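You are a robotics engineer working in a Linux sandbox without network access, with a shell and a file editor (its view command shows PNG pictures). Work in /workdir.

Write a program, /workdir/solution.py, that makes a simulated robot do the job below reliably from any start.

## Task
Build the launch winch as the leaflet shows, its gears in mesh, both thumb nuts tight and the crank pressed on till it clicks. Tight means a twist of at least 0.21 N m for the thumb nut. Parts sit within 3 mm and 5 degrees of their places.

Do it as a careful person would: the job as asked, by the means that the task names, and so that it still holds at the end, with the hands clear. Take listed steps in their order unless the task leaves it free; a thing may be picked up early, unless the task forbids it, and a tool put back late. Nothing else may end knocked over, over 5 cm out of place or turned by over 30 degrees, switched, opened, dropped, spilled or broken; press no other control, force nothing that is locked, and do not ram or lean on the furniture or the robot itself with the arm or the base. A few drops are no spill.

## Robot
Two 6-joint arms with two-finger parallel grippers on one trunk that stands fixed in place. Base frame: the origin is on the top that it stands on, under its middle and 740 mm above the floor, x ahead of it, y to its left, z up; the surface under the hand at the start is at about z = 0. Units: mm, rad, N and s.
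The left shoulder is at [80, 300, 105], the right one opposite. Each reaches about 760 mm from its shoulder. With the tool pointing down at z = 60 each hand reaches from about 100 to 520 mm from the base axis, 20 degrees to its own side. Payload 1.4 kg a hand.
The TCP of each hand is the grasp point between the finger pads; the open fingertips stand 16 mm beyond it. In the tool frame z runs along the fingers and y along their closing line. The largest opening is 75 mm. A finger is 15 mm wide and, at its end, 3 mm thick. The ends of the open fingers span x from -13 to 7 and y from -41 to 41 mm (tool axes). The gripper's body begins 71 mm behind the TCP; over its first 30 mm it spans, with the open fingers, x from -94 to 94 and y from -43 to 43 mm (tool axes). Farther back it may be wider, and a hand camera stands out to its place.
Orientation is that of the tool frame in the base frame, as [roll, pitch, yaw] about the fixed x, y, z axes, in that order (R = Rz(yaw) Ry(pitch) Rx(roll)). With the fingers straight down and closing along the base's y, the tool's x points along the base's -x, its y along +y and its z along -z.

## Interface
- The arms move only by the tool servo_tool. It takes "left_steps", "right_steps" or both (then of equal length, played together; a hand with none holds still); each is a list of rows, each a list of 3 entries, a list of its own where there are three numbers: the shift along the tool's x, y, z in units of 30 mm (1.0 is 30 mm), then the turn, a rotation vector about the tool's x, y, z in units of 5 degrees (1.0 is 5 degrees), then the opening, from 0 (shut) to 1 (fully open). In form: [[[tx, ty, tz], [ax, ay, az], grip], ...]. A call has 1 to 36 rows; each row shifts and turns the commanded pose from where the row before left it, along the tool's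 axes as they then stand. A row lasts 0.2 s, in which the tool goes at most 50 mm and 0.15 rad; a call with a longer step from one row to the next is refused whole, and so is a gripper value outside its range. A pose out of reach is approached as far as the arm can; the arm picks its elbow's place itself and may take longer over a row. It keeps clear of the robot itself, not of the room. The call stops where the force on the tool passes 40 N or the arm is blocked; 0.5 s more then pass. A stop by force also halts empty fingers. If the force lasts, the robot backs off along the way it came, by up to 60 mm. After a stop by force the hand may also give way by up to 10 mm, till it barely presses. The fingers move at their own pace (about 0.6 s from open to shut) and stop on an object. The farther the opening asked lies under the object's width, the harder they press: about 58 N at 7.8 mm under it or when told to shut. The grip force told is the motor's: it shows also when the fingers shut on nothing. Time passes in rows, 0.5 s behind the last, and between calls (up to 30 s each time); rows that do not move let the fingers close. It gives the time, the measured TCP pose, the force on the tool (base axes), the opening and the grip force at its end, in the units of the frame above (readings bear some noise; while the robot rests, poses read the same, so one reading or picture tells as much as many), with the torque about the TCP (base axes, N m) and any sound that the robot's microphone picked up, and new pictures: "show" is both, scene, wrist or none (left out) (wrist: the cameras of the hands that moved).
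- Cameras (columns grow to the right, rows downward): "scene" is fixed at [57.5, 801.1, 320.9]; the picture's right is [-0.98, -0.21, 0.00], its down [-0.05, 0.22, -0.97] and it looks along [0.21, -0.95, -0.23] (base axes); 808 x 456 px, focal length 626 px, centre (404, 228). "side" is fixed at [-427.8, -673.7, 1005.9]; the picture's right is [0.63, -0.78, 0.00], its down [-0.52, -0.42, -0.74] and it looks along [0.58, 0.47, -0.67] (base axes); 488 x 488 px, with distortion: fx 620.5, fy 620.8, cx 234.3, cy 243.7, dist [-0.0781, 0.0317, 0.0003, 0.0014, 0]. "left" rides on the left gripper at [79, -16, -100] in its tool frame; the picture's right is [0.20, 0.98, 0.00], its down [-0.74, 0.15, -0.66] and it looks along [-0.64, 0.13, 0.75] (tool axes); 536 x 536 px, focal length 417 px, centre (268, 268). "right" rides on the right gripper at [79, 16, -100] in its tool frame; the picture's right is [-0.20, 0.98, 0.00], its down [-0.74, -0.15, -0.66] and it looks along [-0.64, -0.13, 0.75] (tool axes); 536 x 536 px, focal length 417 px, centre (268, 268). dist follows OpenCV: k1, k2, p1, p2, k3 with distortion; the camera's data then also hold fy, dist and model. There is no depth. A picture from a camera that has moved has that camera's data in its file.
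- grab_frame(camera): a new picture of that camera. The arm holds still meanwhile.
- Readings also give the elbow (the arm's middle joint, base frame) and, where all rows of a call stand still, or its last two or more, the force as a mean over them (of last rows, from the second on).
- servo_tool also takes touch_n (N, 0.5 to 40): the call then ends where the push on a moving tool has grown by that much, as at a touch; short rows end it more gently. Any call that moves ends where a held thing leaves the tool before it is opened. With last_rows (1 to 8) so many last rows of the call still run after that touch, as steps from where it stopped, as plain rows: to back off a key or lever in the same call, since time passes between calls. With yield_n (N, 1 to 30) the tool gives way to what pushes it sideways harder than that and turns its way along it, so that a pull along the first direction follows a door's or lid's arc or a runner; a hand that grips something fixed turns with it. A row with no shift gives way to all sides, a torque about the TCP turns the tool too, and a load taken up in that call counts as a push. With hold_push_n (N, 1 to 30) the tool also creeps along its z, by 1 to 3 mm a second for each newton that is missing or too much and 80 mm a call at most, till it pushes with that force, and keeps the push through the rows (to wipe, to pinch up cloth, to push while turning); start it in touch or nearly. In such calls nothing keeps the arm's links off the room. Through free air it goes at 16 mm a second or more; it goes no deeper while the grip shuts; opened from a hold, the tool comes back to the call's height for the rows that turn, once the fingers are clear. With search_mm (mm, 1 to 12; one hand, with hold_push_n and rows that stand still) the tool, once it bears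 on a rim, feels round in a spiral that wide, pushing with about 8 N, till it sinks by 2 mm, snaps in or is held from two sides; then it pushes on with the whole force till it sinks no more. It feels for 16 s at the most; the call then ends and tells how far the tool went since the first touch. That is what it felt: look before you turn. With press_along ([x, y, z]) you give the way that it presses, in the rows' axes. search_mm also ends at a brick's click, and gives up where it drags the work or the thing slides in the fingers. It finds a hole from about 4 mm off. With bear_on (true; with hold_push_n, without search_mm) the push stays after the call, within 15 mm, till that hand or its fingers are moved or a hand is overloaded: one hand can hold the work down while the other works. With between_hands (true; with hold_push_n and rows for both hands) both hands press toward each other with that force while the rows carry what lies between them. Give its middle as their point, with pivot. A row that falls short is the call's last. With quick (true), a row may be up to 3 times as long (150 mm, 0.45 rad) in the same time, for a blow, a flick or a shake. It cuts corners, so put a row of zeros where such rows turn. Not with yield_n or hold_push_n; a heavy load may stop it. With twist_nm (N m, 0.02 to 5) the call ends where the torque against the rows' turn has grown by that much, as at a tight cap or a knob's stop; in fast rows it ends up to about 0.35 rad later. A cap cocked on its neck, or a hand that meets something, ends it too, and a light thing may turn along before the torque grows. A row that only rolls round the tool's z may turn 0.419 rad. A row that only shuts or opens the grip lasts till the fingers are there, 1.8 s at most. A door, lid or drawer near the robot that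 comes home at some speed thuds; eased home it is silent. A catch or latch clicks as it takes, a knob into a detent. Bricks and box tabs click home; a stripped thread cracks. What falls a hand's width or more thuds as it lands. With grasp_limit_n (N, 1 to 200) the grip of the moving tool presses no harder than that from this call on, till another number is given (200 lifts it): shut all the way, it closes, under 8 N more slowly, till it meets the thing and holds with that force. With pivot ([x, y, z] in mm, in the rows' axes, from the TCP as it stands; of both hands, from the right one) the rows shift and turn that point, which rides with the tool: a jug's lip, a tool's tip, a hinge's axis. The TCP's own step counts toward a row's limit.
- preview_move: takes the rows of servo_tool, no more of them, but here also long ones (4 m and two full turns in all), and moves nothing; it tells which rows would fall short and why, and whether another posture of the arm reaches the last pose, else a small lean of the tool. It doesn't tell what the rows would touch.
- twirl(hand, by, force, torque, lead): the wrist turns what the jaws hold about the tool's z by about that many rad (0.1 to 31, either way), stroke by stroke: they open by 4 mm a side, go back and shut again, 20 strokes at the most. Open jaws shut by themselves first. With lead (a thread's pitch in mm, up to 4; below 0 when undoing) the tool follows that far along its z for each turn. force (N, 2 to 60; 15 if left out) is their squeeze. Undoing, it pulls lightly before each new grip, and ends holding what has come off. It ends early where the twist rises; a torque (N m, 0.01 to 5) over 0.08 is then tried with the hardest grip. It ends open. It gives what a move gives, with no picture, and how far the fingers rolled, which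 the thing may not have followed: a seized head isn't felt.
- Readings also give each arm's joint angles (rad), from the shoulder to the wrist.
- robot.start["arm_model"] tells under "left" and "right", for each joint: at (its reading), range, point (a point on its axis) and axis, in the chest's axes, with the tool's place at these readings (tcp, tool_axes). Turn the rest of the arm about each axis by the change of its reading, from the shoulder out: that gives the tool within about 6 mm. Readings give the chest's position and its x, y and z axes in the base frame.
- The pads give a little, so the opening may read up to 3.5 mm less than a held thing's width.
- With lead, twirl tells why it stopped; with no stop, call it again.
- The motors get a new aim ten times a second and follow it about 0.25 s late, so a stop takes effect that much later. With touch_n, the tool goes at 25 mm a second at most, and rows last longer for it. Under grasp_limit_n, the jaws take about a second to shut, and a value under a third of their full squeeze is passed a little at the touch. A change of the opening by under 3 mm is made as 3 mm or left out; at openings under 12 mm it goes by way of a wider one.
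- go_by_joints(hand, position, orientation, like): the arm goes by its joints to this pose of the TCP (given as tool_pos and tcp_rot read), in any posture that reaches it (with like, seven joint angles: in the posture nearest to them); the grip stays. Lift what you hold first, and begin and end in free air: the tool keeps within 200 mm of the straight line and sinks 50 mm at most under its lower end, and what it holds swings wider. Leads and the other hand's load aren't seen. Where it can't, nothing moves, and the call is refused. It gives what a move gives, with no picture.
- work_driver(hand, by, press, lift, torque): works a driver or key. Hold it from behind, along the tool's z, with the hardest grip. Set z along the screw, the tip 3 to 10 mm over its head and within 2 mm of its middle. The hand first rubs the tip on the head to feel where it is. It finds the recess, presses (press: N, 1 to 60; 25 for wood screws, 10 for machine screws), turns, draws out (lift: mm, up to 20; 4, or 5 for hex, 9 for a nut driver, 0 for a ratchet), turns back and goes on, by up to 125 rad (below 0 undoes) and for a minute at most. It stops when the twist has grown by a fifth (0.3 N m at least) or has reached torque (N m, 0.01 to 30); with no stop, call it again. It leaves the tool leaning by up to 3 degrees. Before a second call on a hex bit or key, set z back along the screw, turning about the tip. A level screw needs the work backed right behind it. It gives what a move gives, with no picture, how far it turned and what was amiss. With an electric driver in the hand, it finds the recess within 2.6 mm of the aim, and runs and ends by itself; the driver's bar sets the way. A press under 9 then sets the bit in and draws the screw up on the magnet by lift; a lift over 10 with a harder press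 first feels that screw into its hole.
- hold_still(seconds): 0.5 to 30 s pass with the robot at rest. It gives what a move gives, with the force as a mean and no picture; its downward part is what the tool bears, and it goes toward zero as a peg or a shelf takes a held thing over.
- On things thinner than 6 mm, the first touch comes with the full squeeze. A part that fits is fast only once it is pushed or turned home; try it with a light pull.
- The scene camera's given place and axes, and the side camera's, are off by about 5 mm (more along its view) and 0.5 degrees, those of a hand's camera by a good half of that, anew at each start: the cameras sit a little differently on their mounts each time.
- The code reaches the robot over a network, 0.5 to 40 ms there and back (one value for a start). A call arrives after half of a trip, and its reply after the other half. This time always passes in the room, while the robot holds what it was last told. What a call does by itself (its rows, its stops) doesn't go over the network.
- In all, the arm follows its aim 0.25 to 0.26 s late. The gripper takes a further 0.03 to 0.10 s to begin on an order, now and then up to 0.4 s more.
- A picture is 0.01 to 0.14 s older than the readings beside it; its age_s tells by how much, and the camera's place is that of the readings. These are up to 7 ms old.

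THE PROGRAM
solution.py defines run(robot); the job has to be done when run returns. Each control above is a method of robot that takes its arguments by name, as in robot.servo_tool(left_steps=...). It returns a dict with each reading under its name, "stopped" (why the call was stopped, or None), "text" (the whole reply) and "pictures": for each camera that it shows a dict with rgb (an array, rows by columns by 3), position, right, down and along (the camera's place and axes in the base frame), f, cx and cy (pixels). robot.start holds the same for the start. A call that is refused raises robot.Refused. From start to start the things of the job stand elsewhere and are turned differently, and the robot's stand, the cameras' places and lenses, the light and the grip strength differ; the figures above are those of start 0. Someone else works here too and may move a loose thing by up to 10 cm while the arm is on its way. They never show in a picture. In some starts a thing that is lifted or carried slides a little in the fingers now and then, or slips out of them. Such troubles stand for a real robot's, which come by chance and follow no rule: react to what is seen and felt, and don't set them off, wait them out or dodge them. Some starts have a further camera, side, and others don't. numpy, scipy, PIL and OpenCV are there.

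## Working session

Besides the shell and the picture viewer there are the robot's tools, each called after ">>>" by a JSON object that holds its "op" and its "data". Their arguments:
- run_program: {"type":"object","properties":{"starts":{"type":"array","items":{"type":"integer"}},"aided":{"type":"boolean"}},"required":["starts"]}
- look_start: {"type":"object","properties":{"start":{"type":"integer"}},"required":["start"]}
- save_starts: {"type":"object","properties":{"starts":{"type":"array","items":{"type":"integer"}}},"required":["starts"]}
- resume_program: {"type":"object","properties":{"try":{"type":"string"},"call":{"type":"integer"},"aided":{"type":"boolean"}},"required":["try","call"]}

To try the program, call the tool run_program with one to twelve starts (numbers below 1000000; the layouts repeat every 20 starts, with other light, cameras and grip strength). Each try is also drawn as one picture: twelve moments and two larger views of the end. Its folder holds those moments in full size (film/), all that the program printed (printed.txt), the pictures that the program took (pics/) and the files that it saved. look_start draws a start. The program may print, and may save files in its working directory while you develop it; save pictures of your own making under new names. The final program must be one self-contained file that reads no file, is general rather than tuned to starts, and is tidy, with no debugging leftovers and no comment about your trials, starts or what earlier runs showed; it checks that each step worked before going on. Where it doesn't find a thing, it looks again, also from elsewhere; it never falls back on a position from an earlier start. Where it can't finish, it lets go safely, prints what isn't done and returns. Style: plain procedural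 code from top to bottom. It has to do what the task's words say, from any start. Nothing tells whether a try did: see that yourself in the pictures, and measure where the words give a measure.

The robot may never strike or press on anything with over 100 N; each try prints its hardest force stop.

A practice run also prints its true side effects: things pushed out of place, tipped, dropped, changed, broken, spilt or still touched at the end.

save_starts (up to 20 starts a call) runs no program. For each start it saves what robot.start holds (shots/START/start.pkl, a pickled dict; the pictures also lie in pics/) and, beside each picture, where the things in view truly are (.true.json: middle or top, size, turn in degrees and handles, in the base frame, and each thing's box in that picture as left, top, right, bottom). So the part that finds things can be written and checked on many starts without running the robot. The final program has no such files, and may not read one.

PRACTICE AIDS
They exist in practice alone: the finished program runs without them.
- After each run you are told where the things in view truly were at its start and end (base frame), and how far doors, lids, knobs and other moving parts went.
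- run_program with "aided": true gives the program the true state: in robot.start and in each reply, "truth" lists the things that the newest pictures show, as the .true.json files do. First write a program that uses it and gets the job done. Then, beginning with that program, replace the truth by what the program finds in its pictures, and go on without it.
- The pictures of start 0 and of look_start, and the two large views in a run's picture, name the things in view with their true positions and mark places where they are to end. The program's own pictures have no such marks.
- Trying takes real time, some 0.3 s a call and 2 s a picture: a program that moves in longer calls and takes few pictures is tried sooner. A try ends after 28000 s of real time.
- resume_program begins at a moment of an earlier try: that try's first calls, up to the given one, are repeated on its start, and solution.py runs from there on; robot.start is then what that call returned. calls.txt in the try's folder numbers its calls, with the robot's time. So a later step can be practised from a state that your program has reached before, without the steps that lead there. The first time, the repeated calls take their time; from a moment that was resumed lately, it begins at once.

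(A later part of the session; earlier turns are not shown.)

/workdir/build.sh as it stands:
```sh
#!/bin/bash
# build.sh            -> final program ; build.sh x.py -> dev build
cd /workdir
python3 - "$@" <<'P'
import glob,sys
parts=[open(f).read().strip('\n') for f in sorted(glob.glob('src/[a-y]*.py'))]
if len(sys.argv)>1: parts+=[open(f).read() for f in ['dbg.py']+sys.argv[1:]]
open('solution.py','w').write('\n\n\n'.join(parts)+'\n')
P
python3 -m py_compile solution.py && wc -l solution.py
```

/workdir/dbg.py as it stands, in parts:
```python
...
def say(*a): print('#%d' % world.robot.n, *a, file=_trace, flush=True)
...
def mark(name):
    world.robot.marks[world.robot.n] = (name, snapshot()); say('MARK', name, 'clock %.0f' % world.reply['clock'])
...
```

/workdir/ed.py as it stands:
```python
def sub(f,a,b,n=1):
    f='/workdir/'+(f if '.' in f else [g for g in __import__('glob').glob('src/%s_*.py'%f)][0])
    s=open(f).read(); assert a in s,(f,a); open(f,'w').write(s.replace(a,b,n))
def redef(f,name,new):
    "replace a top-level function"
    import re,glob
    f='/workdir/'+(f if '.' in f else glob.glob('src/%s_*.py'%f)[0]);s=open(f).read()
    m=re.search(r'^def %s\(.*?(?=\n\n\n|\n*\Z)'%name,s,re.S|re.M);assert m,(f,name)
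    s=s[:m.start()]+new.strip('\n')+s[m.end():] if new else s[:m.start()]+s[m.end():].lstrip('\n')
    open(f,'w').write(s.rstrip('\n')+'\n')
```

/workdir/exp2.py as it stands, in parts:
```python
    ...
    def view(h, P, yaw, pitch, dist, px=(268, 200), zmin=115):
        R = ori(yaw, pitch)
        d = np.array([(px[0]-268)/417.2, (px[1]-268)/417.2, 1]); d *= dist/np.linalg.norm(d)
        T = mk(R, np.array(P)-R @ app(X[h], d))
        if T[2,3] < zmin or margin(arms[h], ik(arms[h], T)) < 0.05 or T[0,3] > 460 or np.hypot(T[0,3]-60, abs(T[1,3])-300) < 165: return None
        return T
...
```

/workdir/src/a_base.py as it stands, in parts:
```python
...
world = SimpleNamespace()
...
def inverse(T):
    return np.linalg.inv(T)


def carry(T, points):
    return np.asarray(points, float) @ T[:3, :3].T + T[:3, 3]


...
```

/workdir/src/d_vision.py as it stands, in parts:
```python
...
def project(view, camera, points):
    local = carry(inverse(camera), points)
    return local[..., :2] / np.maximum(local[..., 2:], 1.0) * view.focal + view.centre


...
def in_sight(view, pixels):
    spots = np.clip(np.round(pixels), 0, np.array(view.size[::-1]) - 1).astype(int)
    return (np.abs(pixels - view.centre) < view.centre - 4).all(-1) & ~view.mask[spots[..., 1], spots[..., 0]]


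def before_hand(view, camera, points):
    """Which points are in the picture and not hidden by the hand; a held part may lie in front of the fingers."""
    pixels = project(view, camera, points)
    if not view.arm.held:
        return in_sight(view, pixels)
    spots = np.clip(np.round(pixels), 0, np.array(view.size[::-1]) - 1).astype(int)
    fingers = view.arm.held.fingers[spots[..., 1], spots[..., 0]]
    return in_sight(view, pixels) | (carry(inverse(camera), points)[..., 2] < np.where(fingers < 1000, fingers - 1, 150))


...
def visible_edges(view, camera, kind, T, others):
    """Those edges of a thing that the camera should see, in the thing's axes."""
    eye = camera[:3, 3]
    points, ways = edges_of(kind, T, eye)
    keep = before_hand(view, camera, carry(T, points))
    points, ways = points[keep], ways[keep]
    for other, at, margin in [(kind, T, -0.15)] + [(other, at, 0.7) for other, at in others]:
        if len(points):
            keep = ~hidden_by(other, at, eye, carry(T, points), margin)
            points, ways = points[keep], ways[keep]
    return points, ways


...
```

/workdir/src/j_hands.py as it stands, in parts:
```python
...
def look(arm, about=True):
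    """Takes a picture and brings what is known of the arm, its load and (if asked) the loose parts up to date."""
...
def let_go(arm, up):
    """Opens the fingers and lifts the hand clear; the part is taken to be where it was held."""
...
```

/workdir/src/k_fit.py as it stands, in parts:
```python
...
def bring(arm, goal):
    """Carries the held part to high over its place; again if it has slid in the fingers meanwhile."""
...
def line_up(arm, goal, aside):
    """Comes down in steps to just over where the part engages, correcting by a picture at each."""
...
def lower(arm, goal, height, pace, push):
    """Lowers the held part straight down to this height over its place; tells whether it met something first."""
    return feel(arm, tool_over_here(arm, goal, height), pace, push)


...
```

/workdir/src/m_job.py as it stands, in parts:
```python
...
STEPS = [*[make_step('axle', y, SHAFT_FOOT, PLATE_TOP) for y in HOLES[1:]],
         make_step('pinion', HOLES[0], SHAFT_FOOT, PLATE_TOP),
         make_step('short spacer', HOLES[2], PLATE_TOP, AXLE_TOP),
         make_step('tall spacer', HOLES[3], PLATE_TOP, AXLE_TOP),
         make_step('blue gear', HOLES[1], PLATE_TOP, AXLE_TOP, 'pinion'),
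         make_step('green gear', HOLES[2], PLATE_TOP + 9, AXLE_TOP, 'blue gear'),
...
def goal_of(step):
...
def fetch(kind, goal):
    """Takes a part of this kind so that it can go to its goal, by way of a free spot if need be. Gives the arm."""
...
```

```bash
cd /workdir && cat src/l_fasten.py src/m_job.py dbg.py x3.py x4.py ed.py tr vw.py t15.py t16.py
```

```text
# ---------------------------------------------------------------- the nuts and the crank

PITCH, NUT_WIDTH, TWIST = 1.25, 27.0, 0.33


def round_nut(seat, height, yaws):
    """The tool's poses for holding a nut that is this high over its seat."""
    return np.array([pose(seat[:3, 3] + (height + 18.5) * Z) @ tool_turn(yaw, 0) for yaw in np.atleast_1d(yaws)])


def best_sweep(seat):
    """The arm that can turn farthest round a nut, and its headings from a stroke's start to its end."""
    yaws, sweeps = np.arange(720, 0, -7.5) * DEG, []
    for arm in world.arms.values():
        stages = [round_nut(seat, height, yaws) for height in (0, 24)]
        costs = awkwardness(arm, stages, NUT_WIDTH + 2 * GAP, [('frame', board_pose())])
        for count in (21, 17, 13, 9, 6):
            worst = np.lib.stride_tricks.sliding_window_view(costs, count).max(1)
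            sweeps.append((worst.min() - count / 3 + arm.parked, arm, yaws[worst.argmin():][:count]))
    cost, arm, yaws = min(sweeps, key=lambda sweep: sweep[0])
    if not np.isfinite(cost):
        raise Trouble('the nut is out of reach')
    return arm, yaws
# ---------------------------------------------------------------- the job

SHAFT_FOOT = PLATE_TOP - HOLE_DEPTH
AXLE_TOP, PINION_TOP = SHAFT_FOOT + 70, SHAFT_FOOT + 84


def make_step(kind, y, seat, mouth, driver=None):
    """A part, its place along the frame, its foot's height when it sits and when it engages, and what it meshes with."""
    return SimpleNamespace(kind=kind, y=y, seat=seat, mouth=mouth, driver=driver)


STEPS = [*[make_step('axle', y, SHAFT_FOOT, PLATE_TOP) for y in HOLES[1:]],
         make_step('pinion', HOLES[0], SHAFT_FOOT, PLATE_TOP),
         make_step('short spacer', HOLES[2], PLATE_TOP, AXLE_TOP),
         make_step('tall spacer', HOLES[3], PLATE_TOP, AXLE_TOP),
         make_step('blue gear', HOLES[1], PLATE_TOP, AXLE_TOP, 'pinion'),
         make_step('green gear', HOLES[2], PLATE_TOP + 9, AXLE_TOP, 'blue gear'),
         make_step('drum', HOLES[3], PLATE_TOP + 18, AXLE_TOP, 'green gear'),
         make_step('bridge', 0, POST_TOP, PINION_TOP),
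         *[make_step('nut', y, POST_TOP + 8, STUD_TOP) for y in POSTS],
         make_step('crank', HOLES[0], 83, PINION_TOP)]


def goal_of(step):
    goal = make_goal(board_pose() @ pose((0, step.y, step.seat)), step.mouth - step.seat)
    if step.driver:
        driver = next(part for part in world.parts if part.fixed and part.kind == step.driver)
        phase = wrapped(heading((inverse(board_pose()) @ driver.pose)[:3, 0]) + FIRST_TOOTH[12] + np.pi / 2, 2 * np.pi / 12)
        goal.at = goal.at @ spin(Z, np.pi / 2 - phase * 12 / 28 - FIRST_TOOTH[28] - np.pi / 28)
        goal.period = 2 * np.pi / 28
    elif step.kind == 'bridge':
        goal.headings, goal.period = (0,), 2 * np.pi
    elif step.kind == 'nut':
        goal.leans, goal.swing = (0,), np.array([-50, 50]) * DEG
    return goal


def fetch(kind, goal):
    """Takes a part of this kind so that it can go to its goal, by way of a free spot if need be. Gives the arm."""
    for _ in range(4):
        part = locate(kind, goal_pose(goal)[:3, 3])
        plan = best_carry(part, goal)
        if plan:
            pick_up(part, goal, plan)
            return plan.arm
        if part.distance > NEAR:
            inspect(part)
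            continue
        relay = best_relay(part, goal)
        if not relay:
            raise Trouble(f'the {kind} cannot be taken as it lies')
        plan, stop = relay
        pick_up(part, stop, plan)
        put_down(plan.arm, stop)
        look(plan.arm)
    raise Trouble(f'the {kind} cannot be brought within reach')


def install(step):
    goal = goal_of(step)
    arm = next((arm for arm in world.arms.values() if arm.held), None) or fetch(step.kind, goal)
    bring(arm, goal)
    engage(arm, goal)
    slide_home(arm, goal)
    part = let_go(arm, 30 + goal.entry / 2)
    part.fixed = True
    view = look(arm, about=False)
    T = aligned(part.pose, Z)
    T[:3, 3] = goal_pose(goal)[:3, 3]
    part.pose, part.merit = stands_at(view, step.kind, T, things_in(view, but=part))


def recover():
    """After a mishap: notes a part that was lost, and lifts the hands clear."""
    for arm in world.arms.values():
        if arm.held and not holding(arm):
            world.missed, arm.held = held_pose(arm)[:3, 3], None
            set_opening(arm, 30)
        if tool_now(arm)[2, 3] < 130:
            send(arm, rows_to(arm, [shifted(tool_now(arm), 30 * Z)], 8))


def begin(robot):
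    """Sets up what is known of the arms and their cameras."""
    start = robot.start
    world.robot, world.reply, world.parts, world.pictures = robot, start, [], 0
    world.board_found, world.missed, world.chance = False, None, np.random.default_rng(0)
    world.state = np.zeros(2 * ARM_STATES + 4)
    world.doubt = np.diag(np.r_[ARM_DOUBT, ARM_DOUBT, BOARD_DOUBT] ** 2)
    world.arms = {hand: make_arm(start, hand) for hand in HANDS}
    world.farthest = max(read_tool(hand)[0, 3] for hand in HANDS) + 40
    for arm in world.arms.values():
        view = make_view(arm, start['pictures'][arm.hand])
        calibrate_mount(arm, [view])
        place_view(view)
        arm.lens = SimpleNamespace(size=view.size, focal=view.focal, centre=view.centre, mask=view.mask)
# ---- dev hook
import pickle, copy, time, traceback, os
np.set_printoptions(suppress=True, linewidth=200, precision=2)
class Logger:
    def __init__(s, robot):
        s.robot = robot; s.start = robot.start; s.Refused = robot.Refused; s.log = []; s.n = 0; s.marks = {}
    def __getattr__(s, name):
        f = getattr(s.robot, name)
        def g(**k):
            snap = snapshot() if k.get('show') == 'wrist' else None
            t = time.time(); r = f(**k); s.n += 1
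            if 'heard' in r.get('text', ''): say('   HEARD', r['text'][r['text'].index('heard'):][:60].replace('\n', ' '))
            s.log.append(dict(n=s.n, name=name, args=k, reply=r, snap=snap, real=time.time() - t))
            return r
        return g
_trace = open('trace.txt', 'w')
def say(*a): print('#%d' % world.robot.n, *a, file=_trace, flush=True)
def snapshot(): return pickle.dumps({k: v for k, v in vars(world).items() if k not in ('robot', 'reply')})
def mark(name):
    world.robot.marks[world.robot.n] = (name, snapshot()); say('MARK', name, 'clock %.0f' % world.reply['clock'])
def rel(T):
    B = inverse(board_pose()) @ T
    return '[%.1f %.1f %.1f | %.1f %.1f yaw %.1f]' % (*B[:3, 3], *(np.arcsin(B[:2, 2]) / DEG), heading(B[:3, 0]) / DEG)
def forces(arm):
    r = world.reply; return 'F%s w%.1f' % (np.round(r[arm.hand + '_contact_force'], 1), r[arm.hand + '_grip_width'])
def traced(name, after):
    f = globals()[name]
    def g(*a, **k):
        t = time.time()
        try: r = f(*a, **k)
        except Trouble as e: say('  !', name, e); raise
        after(r, time.time() - t, *a, **k); return r
    globals()[name] = g
def _look(v, t, arm, *a, **k):
    h = arm.held
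    say('look', arm.hand[0], 'pic', v.number, 'reg' if v.registered else 'NOREG', 'slip', offset(true_tool(arm, v.joints), tool_now(arm))[:3],
        *(('held %.2f' % h.found, rel(held_pose(arm)), 'inhand', offset(h.taken, h.pose) / np.r_[1, 1, 1, DEG, DEG, DEG]) if h else ('tool', rel(tool_now(arm)))), '%.1fs' % t)
def _glide(r, t, arm, tool, *a, **k):
    say('  glide err', (tool_now(arm)[:3, 3] - tool[:3, 3]), '%.1fdeg' % (np.linalg.norm(offset(tool, tool_now(arm))[3:]) / DEG), rel(held_pose(arm)) if arm.held else '', forces(arm))
def _feel(r, t, arm, tool, pace, push):
    say('  feel', pace, push, 'TOUCH(%s)' % world.reply['stopped'][:60] if r else '', 'err', (tool_now(arm)[:3, 3] - tool[:3, 3]), '%.1fdeg' % (np.linalg.norm(offset(tool, tool_now(arm))[3:]) / DEG), rel(held_pose(arm)) if arm.held else '', forces(arm))
traced('look', _look); traced('glide', _glide); traced('feel', _feel)
for _n in ('wiggle',): traced(_n, lambda r, t, arm, *a, _n=_n: say(' ', _n, world.reply['stopped'], rel(held_pose(arm)), forces(arm)))
for _n in ('pick_up', 'bring', 'engage', 'slide_home', 'put_down'): traced(_n, lambda r, t, *a, _n=_n: mark(_n))
traced('best_relay', lambda r, t, *a: say('relay', r and (r[0].arm.hand, rel(goal_pose(r[1]))), '%.1fs' % t))
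traced('follow', lambda r, t, arm, tool: say('follow', arm.hand[0], rel(tool), 'miss %.1f' % miss(arm, tool), forces(arm)))
traced('best_carry', lambda p, t, part, *a, **k: say('plan', part.kind, rel(part.pose), p and '%s cost %.1f lean %.0f' % (p.arm.hand, p.cost, np.arctan2(-p.grasp[2, 0], -p.grasp[2, 2]) / DEG), '%.1fs' % t) if 'but' not in k else None)
traced('set_opening', lambda r, t, arm, o: say('  opening', o, forces(arm)))
def run(robot):
    L = Logger(robot); t0 = time.time(); world.robot = L
    try:
        if 'RESUME' in globals():
            _, log, marks = pickle.load(open('/workdir/runs/%s/log.pkl' % RESUME[0], 'rb'))
            vars(world).update(pickle.loads(marks[RESUME[1]][1])); world.reply = robot.start; L.n = RESUME[1]
        else: begin(L)
        job()
    except Exception: say(traceback.format_exc()); print(traceback.format_exc()[-300:])
    print('real %.0f calls %d clock %.0f' % (time.time() - t0, L.n, world.reply['clock']))
    pickle.dump((L.start, L.log, L.marks), open('log.pkl', 'wb'))
LAST = 10
def job():
    if not hasattr(world, 'done'):
        get_bearings(); survey(); world.done = 0; mark('survey')
        for p in world.parts: say(p.kind, round(p.merit, 2), rel(p.pose))
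    for step in STEPS[world.done:LAST]:
        for attempt in range(3):
            say('=== STEP', step.kind, step.y, attempt)
            try:
                install(step); break
            except Trouble as e:
                say('TROUBLE', e); print('trouble', step.kind, str(e)[:60]); recover(); mark('recovered')
        else: return
        p = world.parts[-1]; say('STANDS', p.kind, '%.2f' % p.merit, rel(p.pose))
        world.done += 1; mark('done')
RESUME=('009_start12',376)
def tq(arm): return 'T%s'%np.round(world.reply[arm.hand+'_wrist_torque'],2)
def nut(): return [(t['centre'][2],t['yaw'],t['tilt']) for t in world.reply['truth'] if t['name']=='thumb nut' and t['centre'][2]>60]
def job():
    step=STEPS[10];goal=goal_of(step);goal.leans=LEANS;goal.swing=(0,)
    arm=fetch('nut',goal);bring(arm,goal);line_up(arm,goal,(0,0))
    lower(arm,goal,4,1.5,5);look(arm,False);height=height_over(arm,goal)
    part=let_go(arm,25);forget(part);mark('on')
    seat=goal_pose(goal);arm,yaws=best_sweep(seat);say(arm.hand,yaws[[0,-1]]/DEG)
    arm.grip=(NUT_WIDTH+2*GAP)/75
    travel(arm,round_nut(seat,height+24,yaws[0])[0]);look(arm,False);say(nut())
    feel(arm,round_nut(seat,height+8,yaws[0])[0],4,8)
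    for k in range(24):
        for _ in range(2):
            if miss(arm,round_nut(seat,height,yaws[0])[0])>2: glide(arm,round_nut(seat,height,yaws[0])[0],6)
        if k%4==0: look(arm,False);say(nut())
        set_opening(arm,NUT_WIDTH-3.5);a=tool_now(arm);t0=tq(arm)
        st=send(arm,rows_to(arm,round_nut(seat,height-0.3,yaws[1:]),12),twist_nm=0.16)
        turned=offset(a,tool_now(arm))[5];height-=turned*PITCH/2/np.pi
        say('stroke',k,'%.2f h %.2f'%(turned,height),st and st[:90],t0,tq(arm),forces(arm),world.reply[arm.hand+'_grasp_force'],rel(tool_now(arm)))
        set_opening(arm,NUT_WIDTH+2*GAP)
        back=yaws[yaws>yaws[0]-turned][::-1]
        send(arm,rows_to(arm,round_nut(seat,height,back),12)+[row(arm)])
        if st and height<2:break
    mark('down');look(arm,False);say(nut())
    glide(arm,round_nut(seat,0,yaws[0])[0],6)
    set_opening(arm,0)
    for k in range(22):
        send(arm,[row(arm,np.r_[0,0,0,0,0,0.03])]+[row(arm)]*2)
        if k%3==2: photograph(arm)
        say(k,'%.1f'%(heading(tool_now(arm)[:3,0])/DEG),tq(arm),forces(arm),nut() if k%3==2 else '')
    set_opening(arm,40)
def sub(f,a,b,n=1):
    f='/workdir/'+(f if '.' in f else [g for g in __import__('glob').glob('src/%s_*.py'%f)][0])
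    s=open(f).read(); assert a in s,(f,a); open(f,'w').write(s.replace(a,b,n))
def redef(f,name,new):
    "replace a top-level function"
    import re,glob
    f='/workdir/'+(f if '.' in f else glob.glob('src/%s_*.py'%f)[0]);s=open(f).read()
    m=re.search(r'^def %s\(.*?(?=\n\n\n|\n*\Z)'%name,s,re.S|re.M);assert m,(f,name)
    s=s[:m.start()]+new.strip('\n')+s[m.end():] if new else s[:m.start()]+s[m.end():].lstrip('\n')
    open(f,'w').write(s.rstrip('\n')+'\n')
#!/bin/bash
# tr RUN from to : compact trace lines between call numbers
awk -v a=$2 -v b=$3 '{n=substr($1,2)+0; if (substr($1,1,1)!="#" || (n>=a && n<=b)) print}' runs/$1/trace.txt | grep -v MARK | sed 's/slip \[[^]]*\]//; s/  */ /g; s/\[ /[/g; s/ [0-9.]*s$//; s/TOUCH([^)]*)[^)]*)/TOUCH/; s/ inhand.*//' | cut -c1-${4:-150}
# vw.py RUN call[,call...] [crop] : re-run look() offline on logged pictures and draw overlays into v/a.png
from dev import *
import sys
class Stub:
    def __init__(s,r): s.r=r
    def servo_tool(s,**k): return s.r
_logs={}
def getlog(run):
    if run not in _logs: _logs[run]=pickle.load(open(f'/workdir/runs/{run}/log.pkl','rb'))
    return _logs[run]
def restore(run,n):
    e=next(e for e in getlog(run)[1] if e['n']>=n and e['snap'])
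    vars(world).update(pickle.loads(e['snap']));world.reply=e['reply'];world.robot=Stub(e['reply'])
    return world.arms[list(e['reply']['pictures'])[0]],e
def at_mark(run,n):
    _,log,marks=getlog(run);vars(world).update(pickle.loads(marks[n][1]));world.reply=[e for e in log if e['n']<=n][-1]['reply']
def rel(T):
    B = inverse(board_pose()) @ T
    return '[%.1f %.1f %.1f | %.1f %.1f yaw %.1f]' % (*B[:3, 3], *(np.arcsin(B[:2, 2]) / DEG), heading(B[:3, 0]) / DEG)
def show(run,n,crop=0,about=True,s=None,draw=True):
    arm,e=restore(run,n);v=look(arm,about and not arm.held)
    items=things_in(v) if draw else []
    if arm.held: print(e['n'],'held %.2f'%arm.held.found,rel(held_pose(arm)))
    else: print(e['n'],v.registered,[(p.kind,round(p.merit,2),rel(p.pose)) for p in world.parts if p.view==v.number])
    im=overlay(v,items,s or (2 if crop else 1),(tool_now(arm)[:3,3]+tool_now(arm)[:3,2]*(15 if arm.held else 40),crop) if crop else None)
    cv2.putText(im,str(e['n']),(5,20),0,.7,(255,255,255),2);return im
if __name__=='__main__':
    crop=int(sys.argv[3]) if len(sys.argv)>3 else 0
    ns=[int(n) for n in sys.argv[2].split(',')]
    tile([show(sys.argv[1],n,crop,draw=len(sys.argv)<5) for n in ns],min(len(ns),3))
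# bench for measure_held: builds cases from logs, perturbs the believed pose
from vw import *
def cases(runs):
    for run in runs:
        ref=None
        for e in [e for e in getlog(run)[1] if e['snap']]:
            arm,_=restore(run,e['n'])
            if not arm.held: ref=None;continue
            first=ref is None
            if first:
                arm.held.fingers=F=finger_depths(arm,arm.held.hold.width)
                v=photograph(arm);register(v);arm.held.first=True
                S=globals()['slides_seen'];globals()['slides_seen']=lambda *a:[];import dev;dev.slides_seen=globals()['slides_seen']
                measure_held(photograph(arm));globals()['slides_seen']=dev.slides_seen=S
                ref=arm.held.pose;k=0
            k+=1
            yield run,e['n'],k,ref,F
def trial(run,n,ref,F,d,a):
    arm,_=restore(run,n);h=arm.held;h.fingers=F
    spot=centred(ref,h.hold)[0]
    h.pose=h.taken=shifted(spot@spin(Y,a*DEG)@inverse(spot)@ref,d*tool_now(arm)[2,:3])
    v=photograph(arm);t=time.time();measure_held(v)
    err=(tool_now(arm)@h.pose)[:3,3]-(tool_now(arm)@ref)[:3,3]
    return h.kind,h.found,np.linalg.norm(err[:2]),err[2],time.time()-t
if __name__=='__main__':
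    P=eval(sys.argv[1]);ks=eval(sys.argv[2]);R={}
    for run,n,k,ref,F in cases(sys.argv[3:]):
        if k not in ks:continue
        for d,a in P:
            r=trial(run,n,ref,F,d,a);R.setdefault((r[0],d,a),[]).append((n,*r[1:]))
    for key,L in sorted(R.items()):
        A=np.array(L);bad=[(int(n),round(f,2),round(x,1),round(z,1)) for n,f,x,z,t in A.tolist() if x>1 or abs(z)>1.5]
        print(key,len(L),'found %.2f..%.2f'%(A[:,1].min(),np.median(A[:,1])),'xy %.2f z %.2f'%(np.median(A[:,2]),np.median(abs(A[:,3]))),'%.1fs'%A[:,4].mean(),bad[:4],len(bad))
# registration statistics over logged pictures
from vw import *
import dev
src=open('src/d_vision.py').read()
i=src.index('def register(');exec(src[i:].replace("    if found <","    LAST[:]=[found,change @ np.linalg.solve(doubt, change),reaches[0],[len(s[2]) for s in sights(T)]]\n    if found <"),vars(dev));dev.LAST=LAST=[]
for a in sys.argv[1:]:
    run,_,r=a.partition(':');lo,hi=map(int,r.split('-')) if r else (0,9999);F=[]
    for e in getlog(run)[1]:
        if e['snap'] and lo<=e['n']<=hi:
            arm,_=restore(run,e['n'])
            if not world.board_found:continue
            if arm.held and not hasattr(arm.held,'fingers'):arm.held.fingers=finger_depths(arm,arm.held.hold.width)
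            LAST[:]=[];v=photograph(arm);ok=dev.register(v)
            if LAST:F.append(LAST[0])
            if not ok or r: print(run,e['n'],'ok' if ok else 'FAIL',arm.held and arm.held.kind,LAST and 'found %.2f chi %.0f reach %.0f %s'%tuple(LAST))
    print(run,len(F),np.percentile(F,[5,25,50,75]))
```

```bash
cd /workdir && export OMP_NUM_THREADS=1 && python3 - <<'P'
from ed import *
redef('d','before_hand','''
def before_hand(view, camera, points):
    """Which points of a held part are in the picture and not behind the fingers."""
    pixels, depth = project(view, camera, points), carry(inverse(camera), points)[..., 2]
    spots = np.clip(np.round(pixels), 0, np.array(view.size[::-1]) - 1).astype(int)
    fingers = view.arm.held.fingers[spots[..., 1], spots[..., 0]]
    inside = (np.abs(pixels - view.centre) < view.centre - 4).all(-1)
    return in_sight(view, pixels) | inside & (depth > 10) & (depth < np.where(fingers < 1000, fingers - 1, 150))
''')
sub('d','''    keep = before_hand(view, camera, carry(T, points))
''','''    held = view.arm.held and view.arm.held.kind == kind
    keep = before_hand(view, camera, carry(T, points)) if held else in_sight(view, project(view, camera, carry(T, points)))
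''')
P
./build.sh x4.py; cat dev.py; time python3 t16.py 009_start12 011_start12
```

```text
2061 solution.py
import glob,pickle,os,json,time
for _f in sorted(glob.glob('/workdir/src/[a-y]*.py')): exec(compile(open(_f).read(),_f,'exec'))
np.set_printoptions(suppress=True,linewidth=200,precision=2)
def init(start,board=None):
    world.reply=start;world.parts=[];world.pictures=0;world.board_found=board is not None
    world.state=np.zeros(2*ARM_STATES+4);world.doubt=np.diag(np.r_[ARM_DOUBT,ARM_DOUBT,30,30,.5,5*DEG]**2)
    if board is not None: world.state[-4:-2]=board
    world.arms={h:make_arm(start,h) for h in HANDS}
def overlay(view,items,s=2,crop=None,rot=True,raw=None):
    im=cv2.resize(np.uint8(np.clip(view.tones**2-4,0,255))[:,:,::-1],None,fx=s,fy=s,interpolation=cv2.INTER_CUBIC)
    for kind,T in items:
        P,W=visible_edges(view,view.camera,kind,T,[o for o in items if o[1] is not T])
        for x,y in (project(view,view.camera,carry(T,P))+.5)*s-.5:
            cv2.circle(im,(int(x*8),int(y*8)),7,(255,0,255) if 'green' in kind else (0,255,0),-1,cv2.LINE_AA,3)
    if crop is not None:
        c=(project(view,view.camera,np.array(crop[0],float))+.5)*s;im=cv2.getRectSubPix(im,(crop[1],crop[1]),tuple(c))
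    return np.ascontiguousarray(im[::-1,::-1]) if rot else im
def tile(ims,cols,name='v/a.png'):
    ims=list(ims)
    while len(ims)%cols: ims.append(ims[0]*0)
    cv2.imwrite(name,np.vstack([np.hstack(ims[i:i+cols]) for i in range(0,len(ims),cols)]))
009_start12 10 FAIL None found 0.54 chi 11 reach 10 [401, 60]
009_start12 131 [0.85 0.89 0.91 0.94]
011_start12 23 [0.84 0.86 0.89 0.91]
real	0m41.709s
user	0m39.166s
sys	0m2.257s
```

>>> {"op": "resume_program", "data": {"try": "009_start12", "call": 376, "aided": true}}

```text
start 12: the program ran to its end; ended at 888 s after 148 calls; force stops 0; side effects: none; picture: runs/012_start12/film.png
truly, at the start (base frame, mm): steel axle middle [225.0, 190.0, 44.0], turned -90.0 degrees; steel axle middle [225.0, 154.0, 44.0], turned -90.0 degrees; steel axle middle [225.0, 118.0, 44.0], turned -90.0 degrees; pinion shaft middle [128.0, 190.0, 42.0], turned 40.0 degrees; short spacer middle [229.0, -258.0, 14.0], turned 85.0 degrees; tall spacer middle [241.0, -220.0, 18.0], turned 161.0 degrees; double gear middle [456.0, -372.0, 32.0], turned -77.0 degrees; double gear middle [320.0, 214.0, 27.0], turned 56.0 degrees; drum gear middle [300.0, -240.0, 23.0], turned -80.0 degrees; bridge plate middle [408.0, -60.0, 23.0], turned -90.0 degrees; thumb nut middle [452.0, -5.0, 16.0], turned -180.0 degrees; thumb nut middle [292.0, -351.0, 16.0], turned 127.0 degrees; winch crank middle [370.0, 97.0, 19.0], turned -34.0 degrees; duster middle [281.0, 464.0, 18.0], its own corners [[375.0, 516.0, 5.0], [372.0, 429.0, 10.0], [190.0, 457.0, 1.0], [243.0, 550.0, 1.0]], 25% lying open; winch frame middle [285.0, -60.0, 51.0], turned -90.0 degrees; winch board middle [320.0, -60.0, 11.0], turned -90.0 degrees
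truly, at the end (base frame, mm): steel axle middle [286.0, -83.0, 48.0], turned -106.0 degrees; steel axle middle [286.0, -43.0, 48.0], turned -77.0 degrees; pinion shaft middle [286.0, -3.0, 55.0], turned 60.0 degrees; double gear middle [286.0, -43.0, 50.0], turned -91.0 degrees; double gear middle [285.0, -83.0, 54.0], turned -26.0 degrees; drum gear middle [285.0, -123.0, 59.0], turned 35.0 degrees; bridge plate middle [285.0, -60.0, 77.0], turned -91.0 degrees; thumb nut middle [286.0, 45.0, 88.0], turned 127.0 degrees; thumb nut middle [292.0, -351.0, 16.0], turned 127.0 degrees; winch crank middle [370.0, 97.0, 19.0], turned -34.0 degrees; winch frame middle [286.0, -60.0, 51.0], turned -90.0 degrees; winch board middle [320.0, -60.0, 11.0], turned -90.0 degrees; teal t-shirt middle [293.0, -561.0, 32.0], its own corners (two of the hem, then the upper outer ends) [[214.0, -565.0, 1.0], [286.0, -557.0, 1.0], [342.0, -659.0, 1.0], [238.0, -484.0, 1.0]], the middle of its top edge [377.0, -583.0, 5.0], 21% lying open; winch leaflet middle [601.0, -62.0, 133.0], turned -90.0 degrees; duster middle [281.0, 464.0, 18.0], its own corners [[375.0, 516.0, 5.0], [372.0, 429.0, 10.0], [190.0, 457.0, 1.0], [243.0, 550.0, 1.0]], 25% lying open
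real 579 calls 524 clock 888
```

```bash
cd /workdir && ./tr 012_start12 376 530 230 | grep -v opening
```

```text
#376 plan nut [167.3 54.7 8.5 | 0.0 -0.0 yaw 0.2] left cost 2.6 lean 16
#377 follow r [-78.3 -436.7 184.9 | 7.5 -9.3 yaw 128.7] miss 3.0 F[-0.4 0.1 -0.5] w32.9
#378 follow l [164.8 55.4 67.0 | 15.3 -4.4 yaw 163.7] miss 1.4 F[-1.6 2.7 -1.2] w57.0
#379 look l pic 135 reg tool [166.0 54.7 68.6 | 15.3 -4.8 yaw 163.2]
#379 plan nut [168.1 56.6 7.8 | 0.0 0.0 yaw 1.1] left cost 1.8 lean 16
#380 glide err [-3.1 0.26 -3.89] 0.9deg F[3.9 -3.4 1.2] w40.9
#381 feel 4 9 err [-0.84 0.92 -0.04] 0.4deg F[2.6 -1.5 0.4] w40.9
#382 feel 4 9 err [0.82 -0.1 2.09] 0.5deg F[1.9 -1.6 0.8] w40.9
#383 feel 4 9 err [0.56 1.03 0.51] 0.3deg F[1.3 -2.4 0.3] w40.9
#384 feel 4 9 err [1.6 -0.85 1.64] 0.6deg F[-3. 1.6 -0.3] w40.9
#386 look l pic 136 NOREG held 0.84 [167.6 55.4 7.4 | -0.7 0.3 yaw 0.8]
#387 glide err [1.36 -0.04 -1.84] 0.3deg [169.0 55.3 23.6 | -0.9 0.5 yaw 0.9] F[-1.4 2.2 -1.4] w24.8
#388 glide err [-0.18 0.02 1.2 ] 0.2deg [168.9 55.3 46.8 | -1.1 0.7 yaw 0.8] F[-2.6 1.7 -1.4] w24.8
#389 follow l [-0.3 105.3 137.6 | 10.7 -11.5 yaw 133.0] miss 2.6 F[1.7 -1.6 -0.1] w24.8
#390 look l pic 137 reg held 0.78 [0.5 108.1 116.7 | 0.6 -1.0 yaw -29.2]
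#391 feel 4 8 err [0.2 1.19 -0.16] 0.4deg [0.2 106.3 106.4 | 0.1 -0.4 yaw -29.4] F[1.5 -1.1 0.4] w24.8
#392 look l pic 138 reg held 0.80 [-0.0 106.2 106.5 | 0.0 -0.3 yaw -29.4]
#393 feel 4 8 err [0.09 -0.69 1.43] 0.2deg [0.1 104.3 102.0 | 0.0 0.1 yaw -29.5] F[0.7 -1. 0.5] w24.8
#394 look l pic 139 reg held 0.76 [-0.6 103.2 102.3 | 0.2 0.3 yaw -29.7]
#395 feel 4 8 err [-1.02 -0.16 -0.73] 0.3deg [-1.3 104.4 96.4 | 0.3 0.2 yaw -29.7] F[1.6 -2.8 0.3] w24.8
#396 look l pic 140 reg held 0.79 [-1.6 104.2 96.3 | 0.3 0.2 yaw -29.6]
#397 feel 4 8 err [-0.07 -0.02 -0.33] 0.2deg [-0.5 104.7 95.8 | 0.1 0.3 yaw -29.6] F[0.9 -2.3 0.6] w24.8
#398 look l pic 141 reg held 0.78 [-0.9 104.4 95.6 | 0.3 0.3 yaw -29.8]
#399 feel 4 8 err [-0.41 -0.89 0.23] 0.2deg [-0.7 103.9 95.8 | 0.2 0.2 yaw -29.9] F[-0.5 0.7 -0.9] w24.8
#400 look l pic 142 reg held 0.79 [-0.6 103.9 96.1 | 0.2 0.3 yaw -29.7]
#401 feel 4 8 err [0.2 -0.24 1.15] 0.3deg [0.0 104.4 96.3 | 0.2 0.3 yaw -29.8] F[-0.3 -0.2 0.3] w24.8
#402 look l pic 143 reg held 0.81 [-0.3 104.1 96.0 | 0.2 0.3 yaw -29.8]
#403 feel 1.5 5 TOUCH err [-0.65 0.42 3.68] 0.3deg [-0.9 104.7 88.3 | 0.1 0.1 yaw -29.9] F[-1. 0.9 -1.2] w24.8
#404 look l pic 144 reg held 0.76 [-0.3 105.2 88.7 | -0.4 0.3 yaw -29.9]
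#406 glide err [2.15 -2.06 -0.29] 0.7deg F[-1. 1.2 -0.9] w33.9
#406 left [720. 570.]
#407 follow l [0.0 105.0 131.2 | 0.0 0.0 yaw 178.7] miss 2.3 F[-2. 1.4 -0.5] w40.9
#408 look l pic 145 reg tool [1.2 106.2 132.7 | 0.6 -0.1 yaw 178.2]
#408 [(95.0, 156.0, 0)]
#409 feel 4 8 err [-2.1 1.96 1.16] 0.7deg F[0. 0.8 0.8] w40.9
#410 glide err [-0.33 -0.07 -0.11] 0.1deg F[1.2 -0.9 1.7] w40.9
#411 look l pic 146 reg tool [-0.4 105.5 106.9 | -0.0 0.3 yaw 178.7]
#411 [(95.0, 156.0, 0)]
#413 stroke 0 2.59 h 7.63 None T[0.02 -0.01 -0.01] T[-0.11 -0.07 0.04] F[0.7 -0.4 1.3] w25.5 15.5 [2.3 105.2 106.2 | 0.1 -0.3 yaw 30.7]
#416 glide err [0.16 0.76 -0.31] 0.3deg F[1. -0.7 -0.3] w40.6
#418 stroke 1 2.58 h 7.12 None T[0.04 -0.01 -0.01] T[-0.21 -0.08 0. ] F[1.6 0.7 0.1] w25.5 19.6 [0.5 103.7 107.5 | 0.3 -0.2 yaw 30.8]
#421 glide err [0.64 0.68 -0.22] 0.4deg F[-0.5 0.6 -1.2] w40.6
#423 stroke 2 2.59 h 6.60 None T[0.1 0. -0.05] T[-0.14 -0.07 0.04] F[0.2 0.5 -0.1] w25.5 18.8 [0.3 103.7 106.7 | 0.3 -0.3 yaw 30.7]
#427 stroke 3 2.57 h 6.09 None T[0.01 -0.02 -0.03] T[-0.17 -0.05 0.05] F[1.9 -0.4 0.4] w25.5 18.8 [1.2 104.5 106.3 | 0.5 -0.3 yaw 30.7]
#430 glide err [-0.54 -0.03 0.57] 0.3deg F[1.8 -1.9 0.8] w41.6
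#431 look l pic 147 reg tool [-0.9 105.0 105.6 | -0.1 -0.2 yaw 178.8]
#431 [(94.0, -37.0, 0)]
#433 stroke 4 2.58 h 5.58 None T[0.13 -0.01 -0.04] T[-0.11 0. 0.05] F[1.5 0. 2.8] w25.5 19.1 [0.1 104.1 105.3 | 0.1 -0.6 yaw 31.0]
#436 glide err [-0.41 0.16 -0.19] 0.2deg F[0. -0.2 -0.2] w41.6
#438 stroke 5 2.59 h 5.06 None T[0.12 0.03 -0.05] T[-0.14 -0.06 0.04] F[1.1 -0.7 0.6] w25.5 19.7 [0.0 103.8 104.9 | 0.6 -0.2 yaw 30.5]
#441 glide err [-0.22 0.46 -0.06] 0.3deg F[0.1 -0.7 -0.2] w41.6
#443 stroke 6 2.58 h 4.55 None T[0.15 0.01 -0.05] T[-0.05 0.1 0.05] F[0.6 -1.1 3.4] w25.5 18.1 [-1.0 103.8 104.0 | -0.1 -0.8 yaw 30.7]
#447 stroke 7 2.57 h 4.04 None T[0.07 0.08 -0.05] T[-0.17 -0.01 0.08] F[1.4 -0.3 3.3] w25.5 18.8 [-0.2 104.0 103.4 | 0.0 -0.2 yaw 30.8]
#450 glide err [0.31 -0.62 0.83] 0.3deg F[0. -0.1 -0.2] w41.6
#451 look l pic 148 reg tool [0.8 104.3 104.1 | 0.0 0.1 yaw 179.1]
#451 [(92.0, 144.0, 0)]
#453 stroke 8 2.59 h 3.52 None T[0.15 0.04 -0.04] T[-0.1 0.03 0.02] F[1. -0.8 1.9] w25.5 18.9 [0.4 104.2 103.1 | -0.0 -0.4 yaw 30.6]
#456 glide err [0.05 -0.6 1.21] 0.2deg F[0.1 -0.3 0.9] w41.6
#458 stroke 9 2.58 h 3.01 None T[-0.08 -0.01 0.02] T[-0.14 0.04 0.03] F[0.8 -0.2 4.8] w25.5 19.0 [1.2 104.4 102.6 | 0.3 -0.2 yaw 30.9]
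#461 glide err [-0.59 0.49 -0.64] 0.0deg F[0.8 -1.2 0.3] w41.6
#463 stroke 10 2.58 h 2.49 None T[0.02 -0.02 -0.03] T[-0.15 -0.02 0.03] F[0.2 -0.5 0.3] w25.5 18.9 [0.6 103.8 102.1 | 0.1 -0.3 yaw 30.9]
#466 glide err [-0.88 0.69 -0.42] 0.3deg F[1.1 0. -0.1] w41.6
#468 stroke 11 2.59 h 1.98 None T[0.04 0.03 -0.06] T[-0.02 0.09 0.03] F[2.8 -1.7 0.3] w25.5 18.4 [0.5 104.1 101.9 | 0.2 -0.3 yaw 30.8]
#471 glide err [0.32 0.01 0.58] 0.1deg F[0.5 -0.5 0.3] w41.6
#472 look l pic 149 reg tool [0.2 105.0 101.8 | 0.1 0.0 yaw 178.7]
#472 [(90.0, -36.0, 0)]
#474 stroke 12 2.58 h 1.47 None T[0. 0.04 -0.04] T[-0.1 0.06 0.04] F[0.4 -1.1 2.7] w25.5 18.7 [0.8 104.5 101.7 | 0.1 -0.9 yaw 30.7]
#477 glide err [0.02 0.46 -0.19] 0.1deg F[1.7 -0.9 0.1] w41.6
#479 stroke 13 2.58 h 0.95 None T[0.02 0.07 -0.03] T[-0.19 -0.04 0.07] F[0.5 -0.4 1.4] w25.5 19.1 [1.2 104.5 100.9 | 0.2 -0.3 yaw 31.0]
#482 glide err [1.01 0.67 -0.27] 0.3deg F[-0.5 -0.8 -0.8] w41.6
#484 stroke 14 2.58 h 0.44 None T[0.11 -0.01 -0.06] T[-0.15 -0.11 0.03] F[-0.6 0.4 -0.2] w25.2 18.9 [-0.7 103.4 99.7 | -0.0 -0.6 yaw 30.8]
#487 glide err [-0.67 0.25 -0.57] 0.4deg F[1.6 -1.5 0.8] w41.3
#489 stroke 15 2.53 h -0.07 stopped in row 22 (left hand): the torque grew by the amount asked; the commanded pose is T[0.06 0.09 -0.03] T[0.03 -0.06 -0.12] F[-0.8 2.3 -0.2] w25.5 18.1 [1.6 104.7 98.9 | 0.8 -0.2 yaw 33.8]
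#492 look l pic 150 reg tool [-1.3 106.3 98.0 | -0.1 0.6 yaw 178.6]
#492 [(88.0, 147.0, 0)]
#493 glide err [-1.07 0.86 -0.39] 0.3deg F[1.6 -1.6 0.7] w41.6
#495 0 179.4 T[0.03 0.05 0.03] F[-0.6 -0.4 -0.2] w26.2 
#496 1 177.6 T[0.07 0.04 -0.04] F[-2. 0.2 0.6] w25.9 
#498 2 175.2 T[0.11 0.02 -0.13] F[-3.1 1. -0.6] w25.5 [(88.0, 148.0, 0)]
#499 3 173.9 T[0.03 0.02 -0.05] F[-3.3 1.2 -1.3] w25.2 
#500 4 172.9 T[0.01 0.02 0.08] F[-0.2 -0.1 -0.3] w25.2 
#502 5 171.7 T[-0.03 0.07 0.15] F[-3.8 3.1 -2.1] w25.2 [(88.0, 148.0, 0)]
#503 6 170.4 T[-0.05 0.09 0.19] F[-2.6 1.7 -1.2] w25.2 
#504 7 168.8 T[-0.08 -0.06 0.24] F[-2.5 1.9 -1.5] w25.2 
#506 8 167.0 T[0.07 0.1 0.21] F[-3.1 1.3 -2.2] w25.2 [(88.0, 144.0, 0)]
#507 9 165.6 T[0.01 0.12 0.29] F[-0.6 1.3 0.8] w25.2 
#508 10 164.0 T[0.08 0.09 0.31] F[-2.7 1.5 -1.9] w25.2 
#510 11 162.4 T[0.06 0.01 0.3 ] F[-2.7 1. -1.8] w25.2 [(88.0, 140.0, 0)]
#511 12 161.0 T[-0.09 0.1 0.37] F[-1.4 2.1 -1.7] w25.2 
#512 13 159.2 T[-0.05 0.09 0.43] F[-2.1 2.7 -1.5] w25.2 
#514 14 157.8 T[-0.02 0.04 0.43] F[-4. 1.8 -1.7] w25.2 [(88.0, 136.0, 0)]
#515 15 156.4 T[-0.11 0.08 0.51] F[-2.8 3.7 -1.9] w25.2 
#516 16 154.8 T[-0.07 0.14 0.51] F[-1. 1.7 -0.5] w25.2 
#518 17 153.4 T[0.19 -0.12 0.5 ] F[-0.8 -1.4 -0.7] w25.2 [(88.0, 132.0, 0)]
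#519 18 151.7 T[-0.12 0.21 0.6 ] F[-1.1 4. -1.4] w25.2 
#520 19 150.5 T[-0.18 0.16 0.67] F[-1.6 2.5 -2.9] w25.2 
#522 20 148.5 T[0.03 0.11 0.6 ] F[-1.9 2.9 -2. ] w25.2 [(88.0, 128.0, 0)]
#523 21 147.3 T[-0.07 0.09 0.72] F[1.7 -0.7 0.2] w25.2 
```

```bash
cd /workdir
cat > x5.py <<'E'
RESUME=('009_start12',376)
def tq(arm): return 'T%s'%np.round(world.reply[arm.hand+'_wrist_torque'],2)
def tru(n): return [(t['centre'],t['yaw'],t['tilt']) for t in world.reply['truth'] if n in t['name']]
def job():
    step=STEPS[12];goal=goal_of(step)
    arm=fetch('crank',goal);say(tru('crank'));bring(arm,goal);say(tru('crank'));line_up(arm,goal,(0,0));mark('lined')
    lower(arm,goal,-3,1.5,5);look(arm,False);say(tru('crank'));mark('on')
    part=let_go(arm,25);look(arm,False);say(tru('crank'));mark('released')
E
./build.sh x5.py
```

```text
2037 solution.py
```

>>> {"op": "resume_program", "data": {"try": "009_start12", "call": 376, "aided": true}}

```text
start 12: the program ran to its end; ended at 637 s after 25 calls; force stops 0; side effects: none; picture: runs/013_start12/film.png
truly, at the start (base frame, mm): steel axle middle [225.0, 190.0, 44.0], turned -90.0 degrees; steel axle middle [225.0, 154.0, 44.0], turned -90.0 degrees; steel axle middle [225.0, 118.0, 44.0], turned -90.0 degrees; pinion shaft middle [128.0, 190.0, 42.0], turned 40.0 degrees; short spacer middle [229.0, -258.0, 14.0], turned 85.0 degrees; tall spacer middle [241.0, -220.0, 18.0], turned 161.0 degrees; double gear middle [456.0, -372.0, 32.0], turned -77.0 degrees; double gear middle [320.0, 214.0, 27.0], turned 56.0 degrees; drum gear middle [300.0, -240.0, 23.0], turned -80.0 degrees; bridge plate middle [408.0, -60.0, 23.0], turned -90.0 degrees; thumb nut middle [452.0, -5.0, 16.0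], turned -180.0 degrees; thumb nut middle [292.0, -351.0, 16.0], turned 127.0 degrees; winch crank middle [370.0, 97.0, 19.0], turned -34.0 degrees; duster middle [281.0, 464.0, 18.0], its own corners [[375.0, 516.0, 5.0], [372.0, 429.0, 10.0], [190.0, 457.0, 1.0], [243.0, 550.0, 1.0]], 25% lying open; winch frame middle [285.0, -60.0, 51.0], turned -90.0 degrees; winch board middle [320.0, -60.0, 11.0], turned -90.0 degrees
truly, at the end (base frame, mm): steel axle middle [285.0, -123.0, 48.0], turned -62.0 degrees; steel axle middle [285.0, -83.0, 48.0], turned -106.0 degrees; pinion shaft middle [285.0, -4.0, 55.0], turned 60.0 degrees; double gear middle [285.0, -43.0, 50.0], turned -90.0 degrees; double gear middle [285.0, -83.0, 54.0], turned -25.0 degrees; drum gear middle [285.0, -123.0, 59.0], turned 36.0 degrees; bridge plate middle [284.0, -61.0, 77.0], turned -90.0 degrees; thumb nut middle [452.0, -5.0, 16.0], turned 180.0 degrees; thumb nut middle [292.0, -351.0, 16.0], turned 127.0 degrees; winch crank middle [292.0, -11.0, 104.0], turned -41.0 degrees; winch frame middle [285.0, -60.0, 51.0], turned -90.0 degrees; winch board middle [320.0, -60.0, 11.0], turned -90.0 degrees; teal t-shirt middle [293.0, -561.0, 32.0], its own corners (two of the hem, then the upper outer ends) [[214.0, -565.0, 1.0], [286.0, -557.0, 1.0], [342.0, -659.0, 1.0], [238.0, -484.0, 1.0]], the middle of its top edge [377.0, -583.0, 5.0], 21% lying open; winch leaflet middle [601.0, -62.0, 133.0], turned -90.0 degrees
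real 76 calls 401 clock 637
```

```bash
cd /workdir && export OMP_NUM_THREADS=1 && ./tr 013_start12 376 530 200; python3 vw.py 013_start12 379,384,389,395,398,401 360
```

```text
#376 plan crank [88.4 178.4 21.8 | -33.3 -56.5 yaw -32.6] left cost 6.4 lean -72
#377 follow r [-78.3 -436.7 184.9 | 7.5 -9.3 yaw 128.7] miss 3.0 F[-0.1 -0.1 -0.1] w32.9
#378 follow l [87.4 138.7 66.6 | 13.2 16.6 yaw -122.7] miss 4.1 F[-0.6 2.2 -0.9] w43.0
#379 look l pic 135 reg tool [84.5 138.1 68.8 | 13.0 16.5 yaw -123.3]
#379 plan crank [88.4 177.0 21.8 | -33.9 -56.1 yaw -33.8] left cost 5.0 lean -72
#380 glide err [2.6 1.78 -1.53] 1.3deg F[1.9 -2.2 1.1] w26.9
#381 feel 4 9 err [-0.49 0.46 0.06] 0.4deg F[0.3 0.1 0.6] w26.9
#382 feel 4 9 err [-0.43 0.2 2.35] 0.4deg F[-0.4 -0.1 0.7] w26.9
#383 feel 4 9 err [-1.16 -0.58 0.09] 0.3deg F[-0.2 -0.9 0.6] w26.9
#384 feel 4 9 err [-1.06 -0.78 -1.11] 0.4deg F[0.4 0.9 2.6] w26.9
#385 opening 0 F[-0.4 -0.1 2.1] w11.5
#386 look l pic 136 NOREG held 0.78 [88.1 176.1 22.7 | -34.0 -55.9 yaw -33.5]
#387 glide err [0.93 -0.4 -3.85] 0.3deg [88.3 176.1 36.7 | -34.0 -55.9 yaw -33.6] F[-0.2 0.3 -1.6] w11.5
#388 glide err [-0.75 -0.35 -0.97] 0.3deg [86.7 176.5 57.8 | -34.1 -55.8 yaw -33.6] F[-0.2 0.6 -0.8] w11.5
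#388 [([369.0, 98.0, 54.0], -33.0, 93)]
#389 follow l [21.2 49.0 154.2 | -27.2 -57.5 yaw -119.0] miss 2.9 F[0.3 -0.4 0.2] w11.5
#390 look l pic 137 reg held 0.80 [0.1 57.1 124.3 | -0.7 -1.2 yaw -43.3]
#390 [([290.0, -11.0, 143.0], -42.0, 3)]
#391 feel 4 8 err [0.51 -0.6 -0.59] 0.5deg [0.2 56.4 110.2 | 0.5 0.0 yaw -43.3] F[0.9 0.4 1.9] w11.5
#392 look l pic 138 reg held 0.82 [-0.1 56.4 110.0 | 0.5 -0.0 yaw -43.1]
#393 feel 4 8 err [-0.72 0.54 -0.24] 0.2deg [-0.8 57.6 104.4 | 0.2 0.1 yaw -43.3] F[0. -0.7 1. ] w11.5
#394 look l pic 139 reg held 0.86 [-0.5 57.7 104.6 | 0.1 0.1 yaw -43.2]
#395 feel 4 8 err [0.29 0.03 0.78] 0.1deg [0.2 57.2 101.9 | 0.1 0.1 yaw -43.2] F[-0.3 0.2 1. ] w11.5
#396 look l pic 140 reg held 0.82 [0.1 57.1 101.8 | 0.1 0.1 yaw -43.2]
#397 feel 1.5 5 err [-0.69 -0.49 5.56] 1.6deg [-0.9 55.7 85.5 | 0.5 1.6 yaw -43.1] F[0.5 1.1 2.7] w11.5
#398 look l pic 141 reg held 0.82 [-0.2 55.9 85.7 | 0.4 1.6 yaw -42.8]
#398 [([291.0, -11.0, 105.0], -42.0, 1)]
#399 opening 19.8 F[-0.6 0. 1.9] w19.6
#400 glide err [-0.27 -0.37 -4.15] 0.4deg F[0. 0.9 -1.2] w19.6
#401 look l pic 142 reg tool [22.0 49.4 139.2 | -26.6 -59.0 yaw -123.3]
#401 [([292.0, -11.0, 104.0], -41.0, 1)]
379 True [('crank', np.float64(0.79), '[88.4 177.0 21.8 | -33.9 -56.1 yaw -33.8]')]
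386 held 0.78 [88.1 176.1 22.7 | -34.0 -55.9 yaw -33.5]
390 held 0.80 [0.1 57.1 124.3 | -0.7 -1.2 yaw -43.3]
396 held 0.82 [0.1 57.1 101.8 | 0.1 0.1 yaw -43.2]
398 held 0.82 [-0.2 55.9 85.7 | 0.4 1.6 yaw -42.8]
401 True []
```

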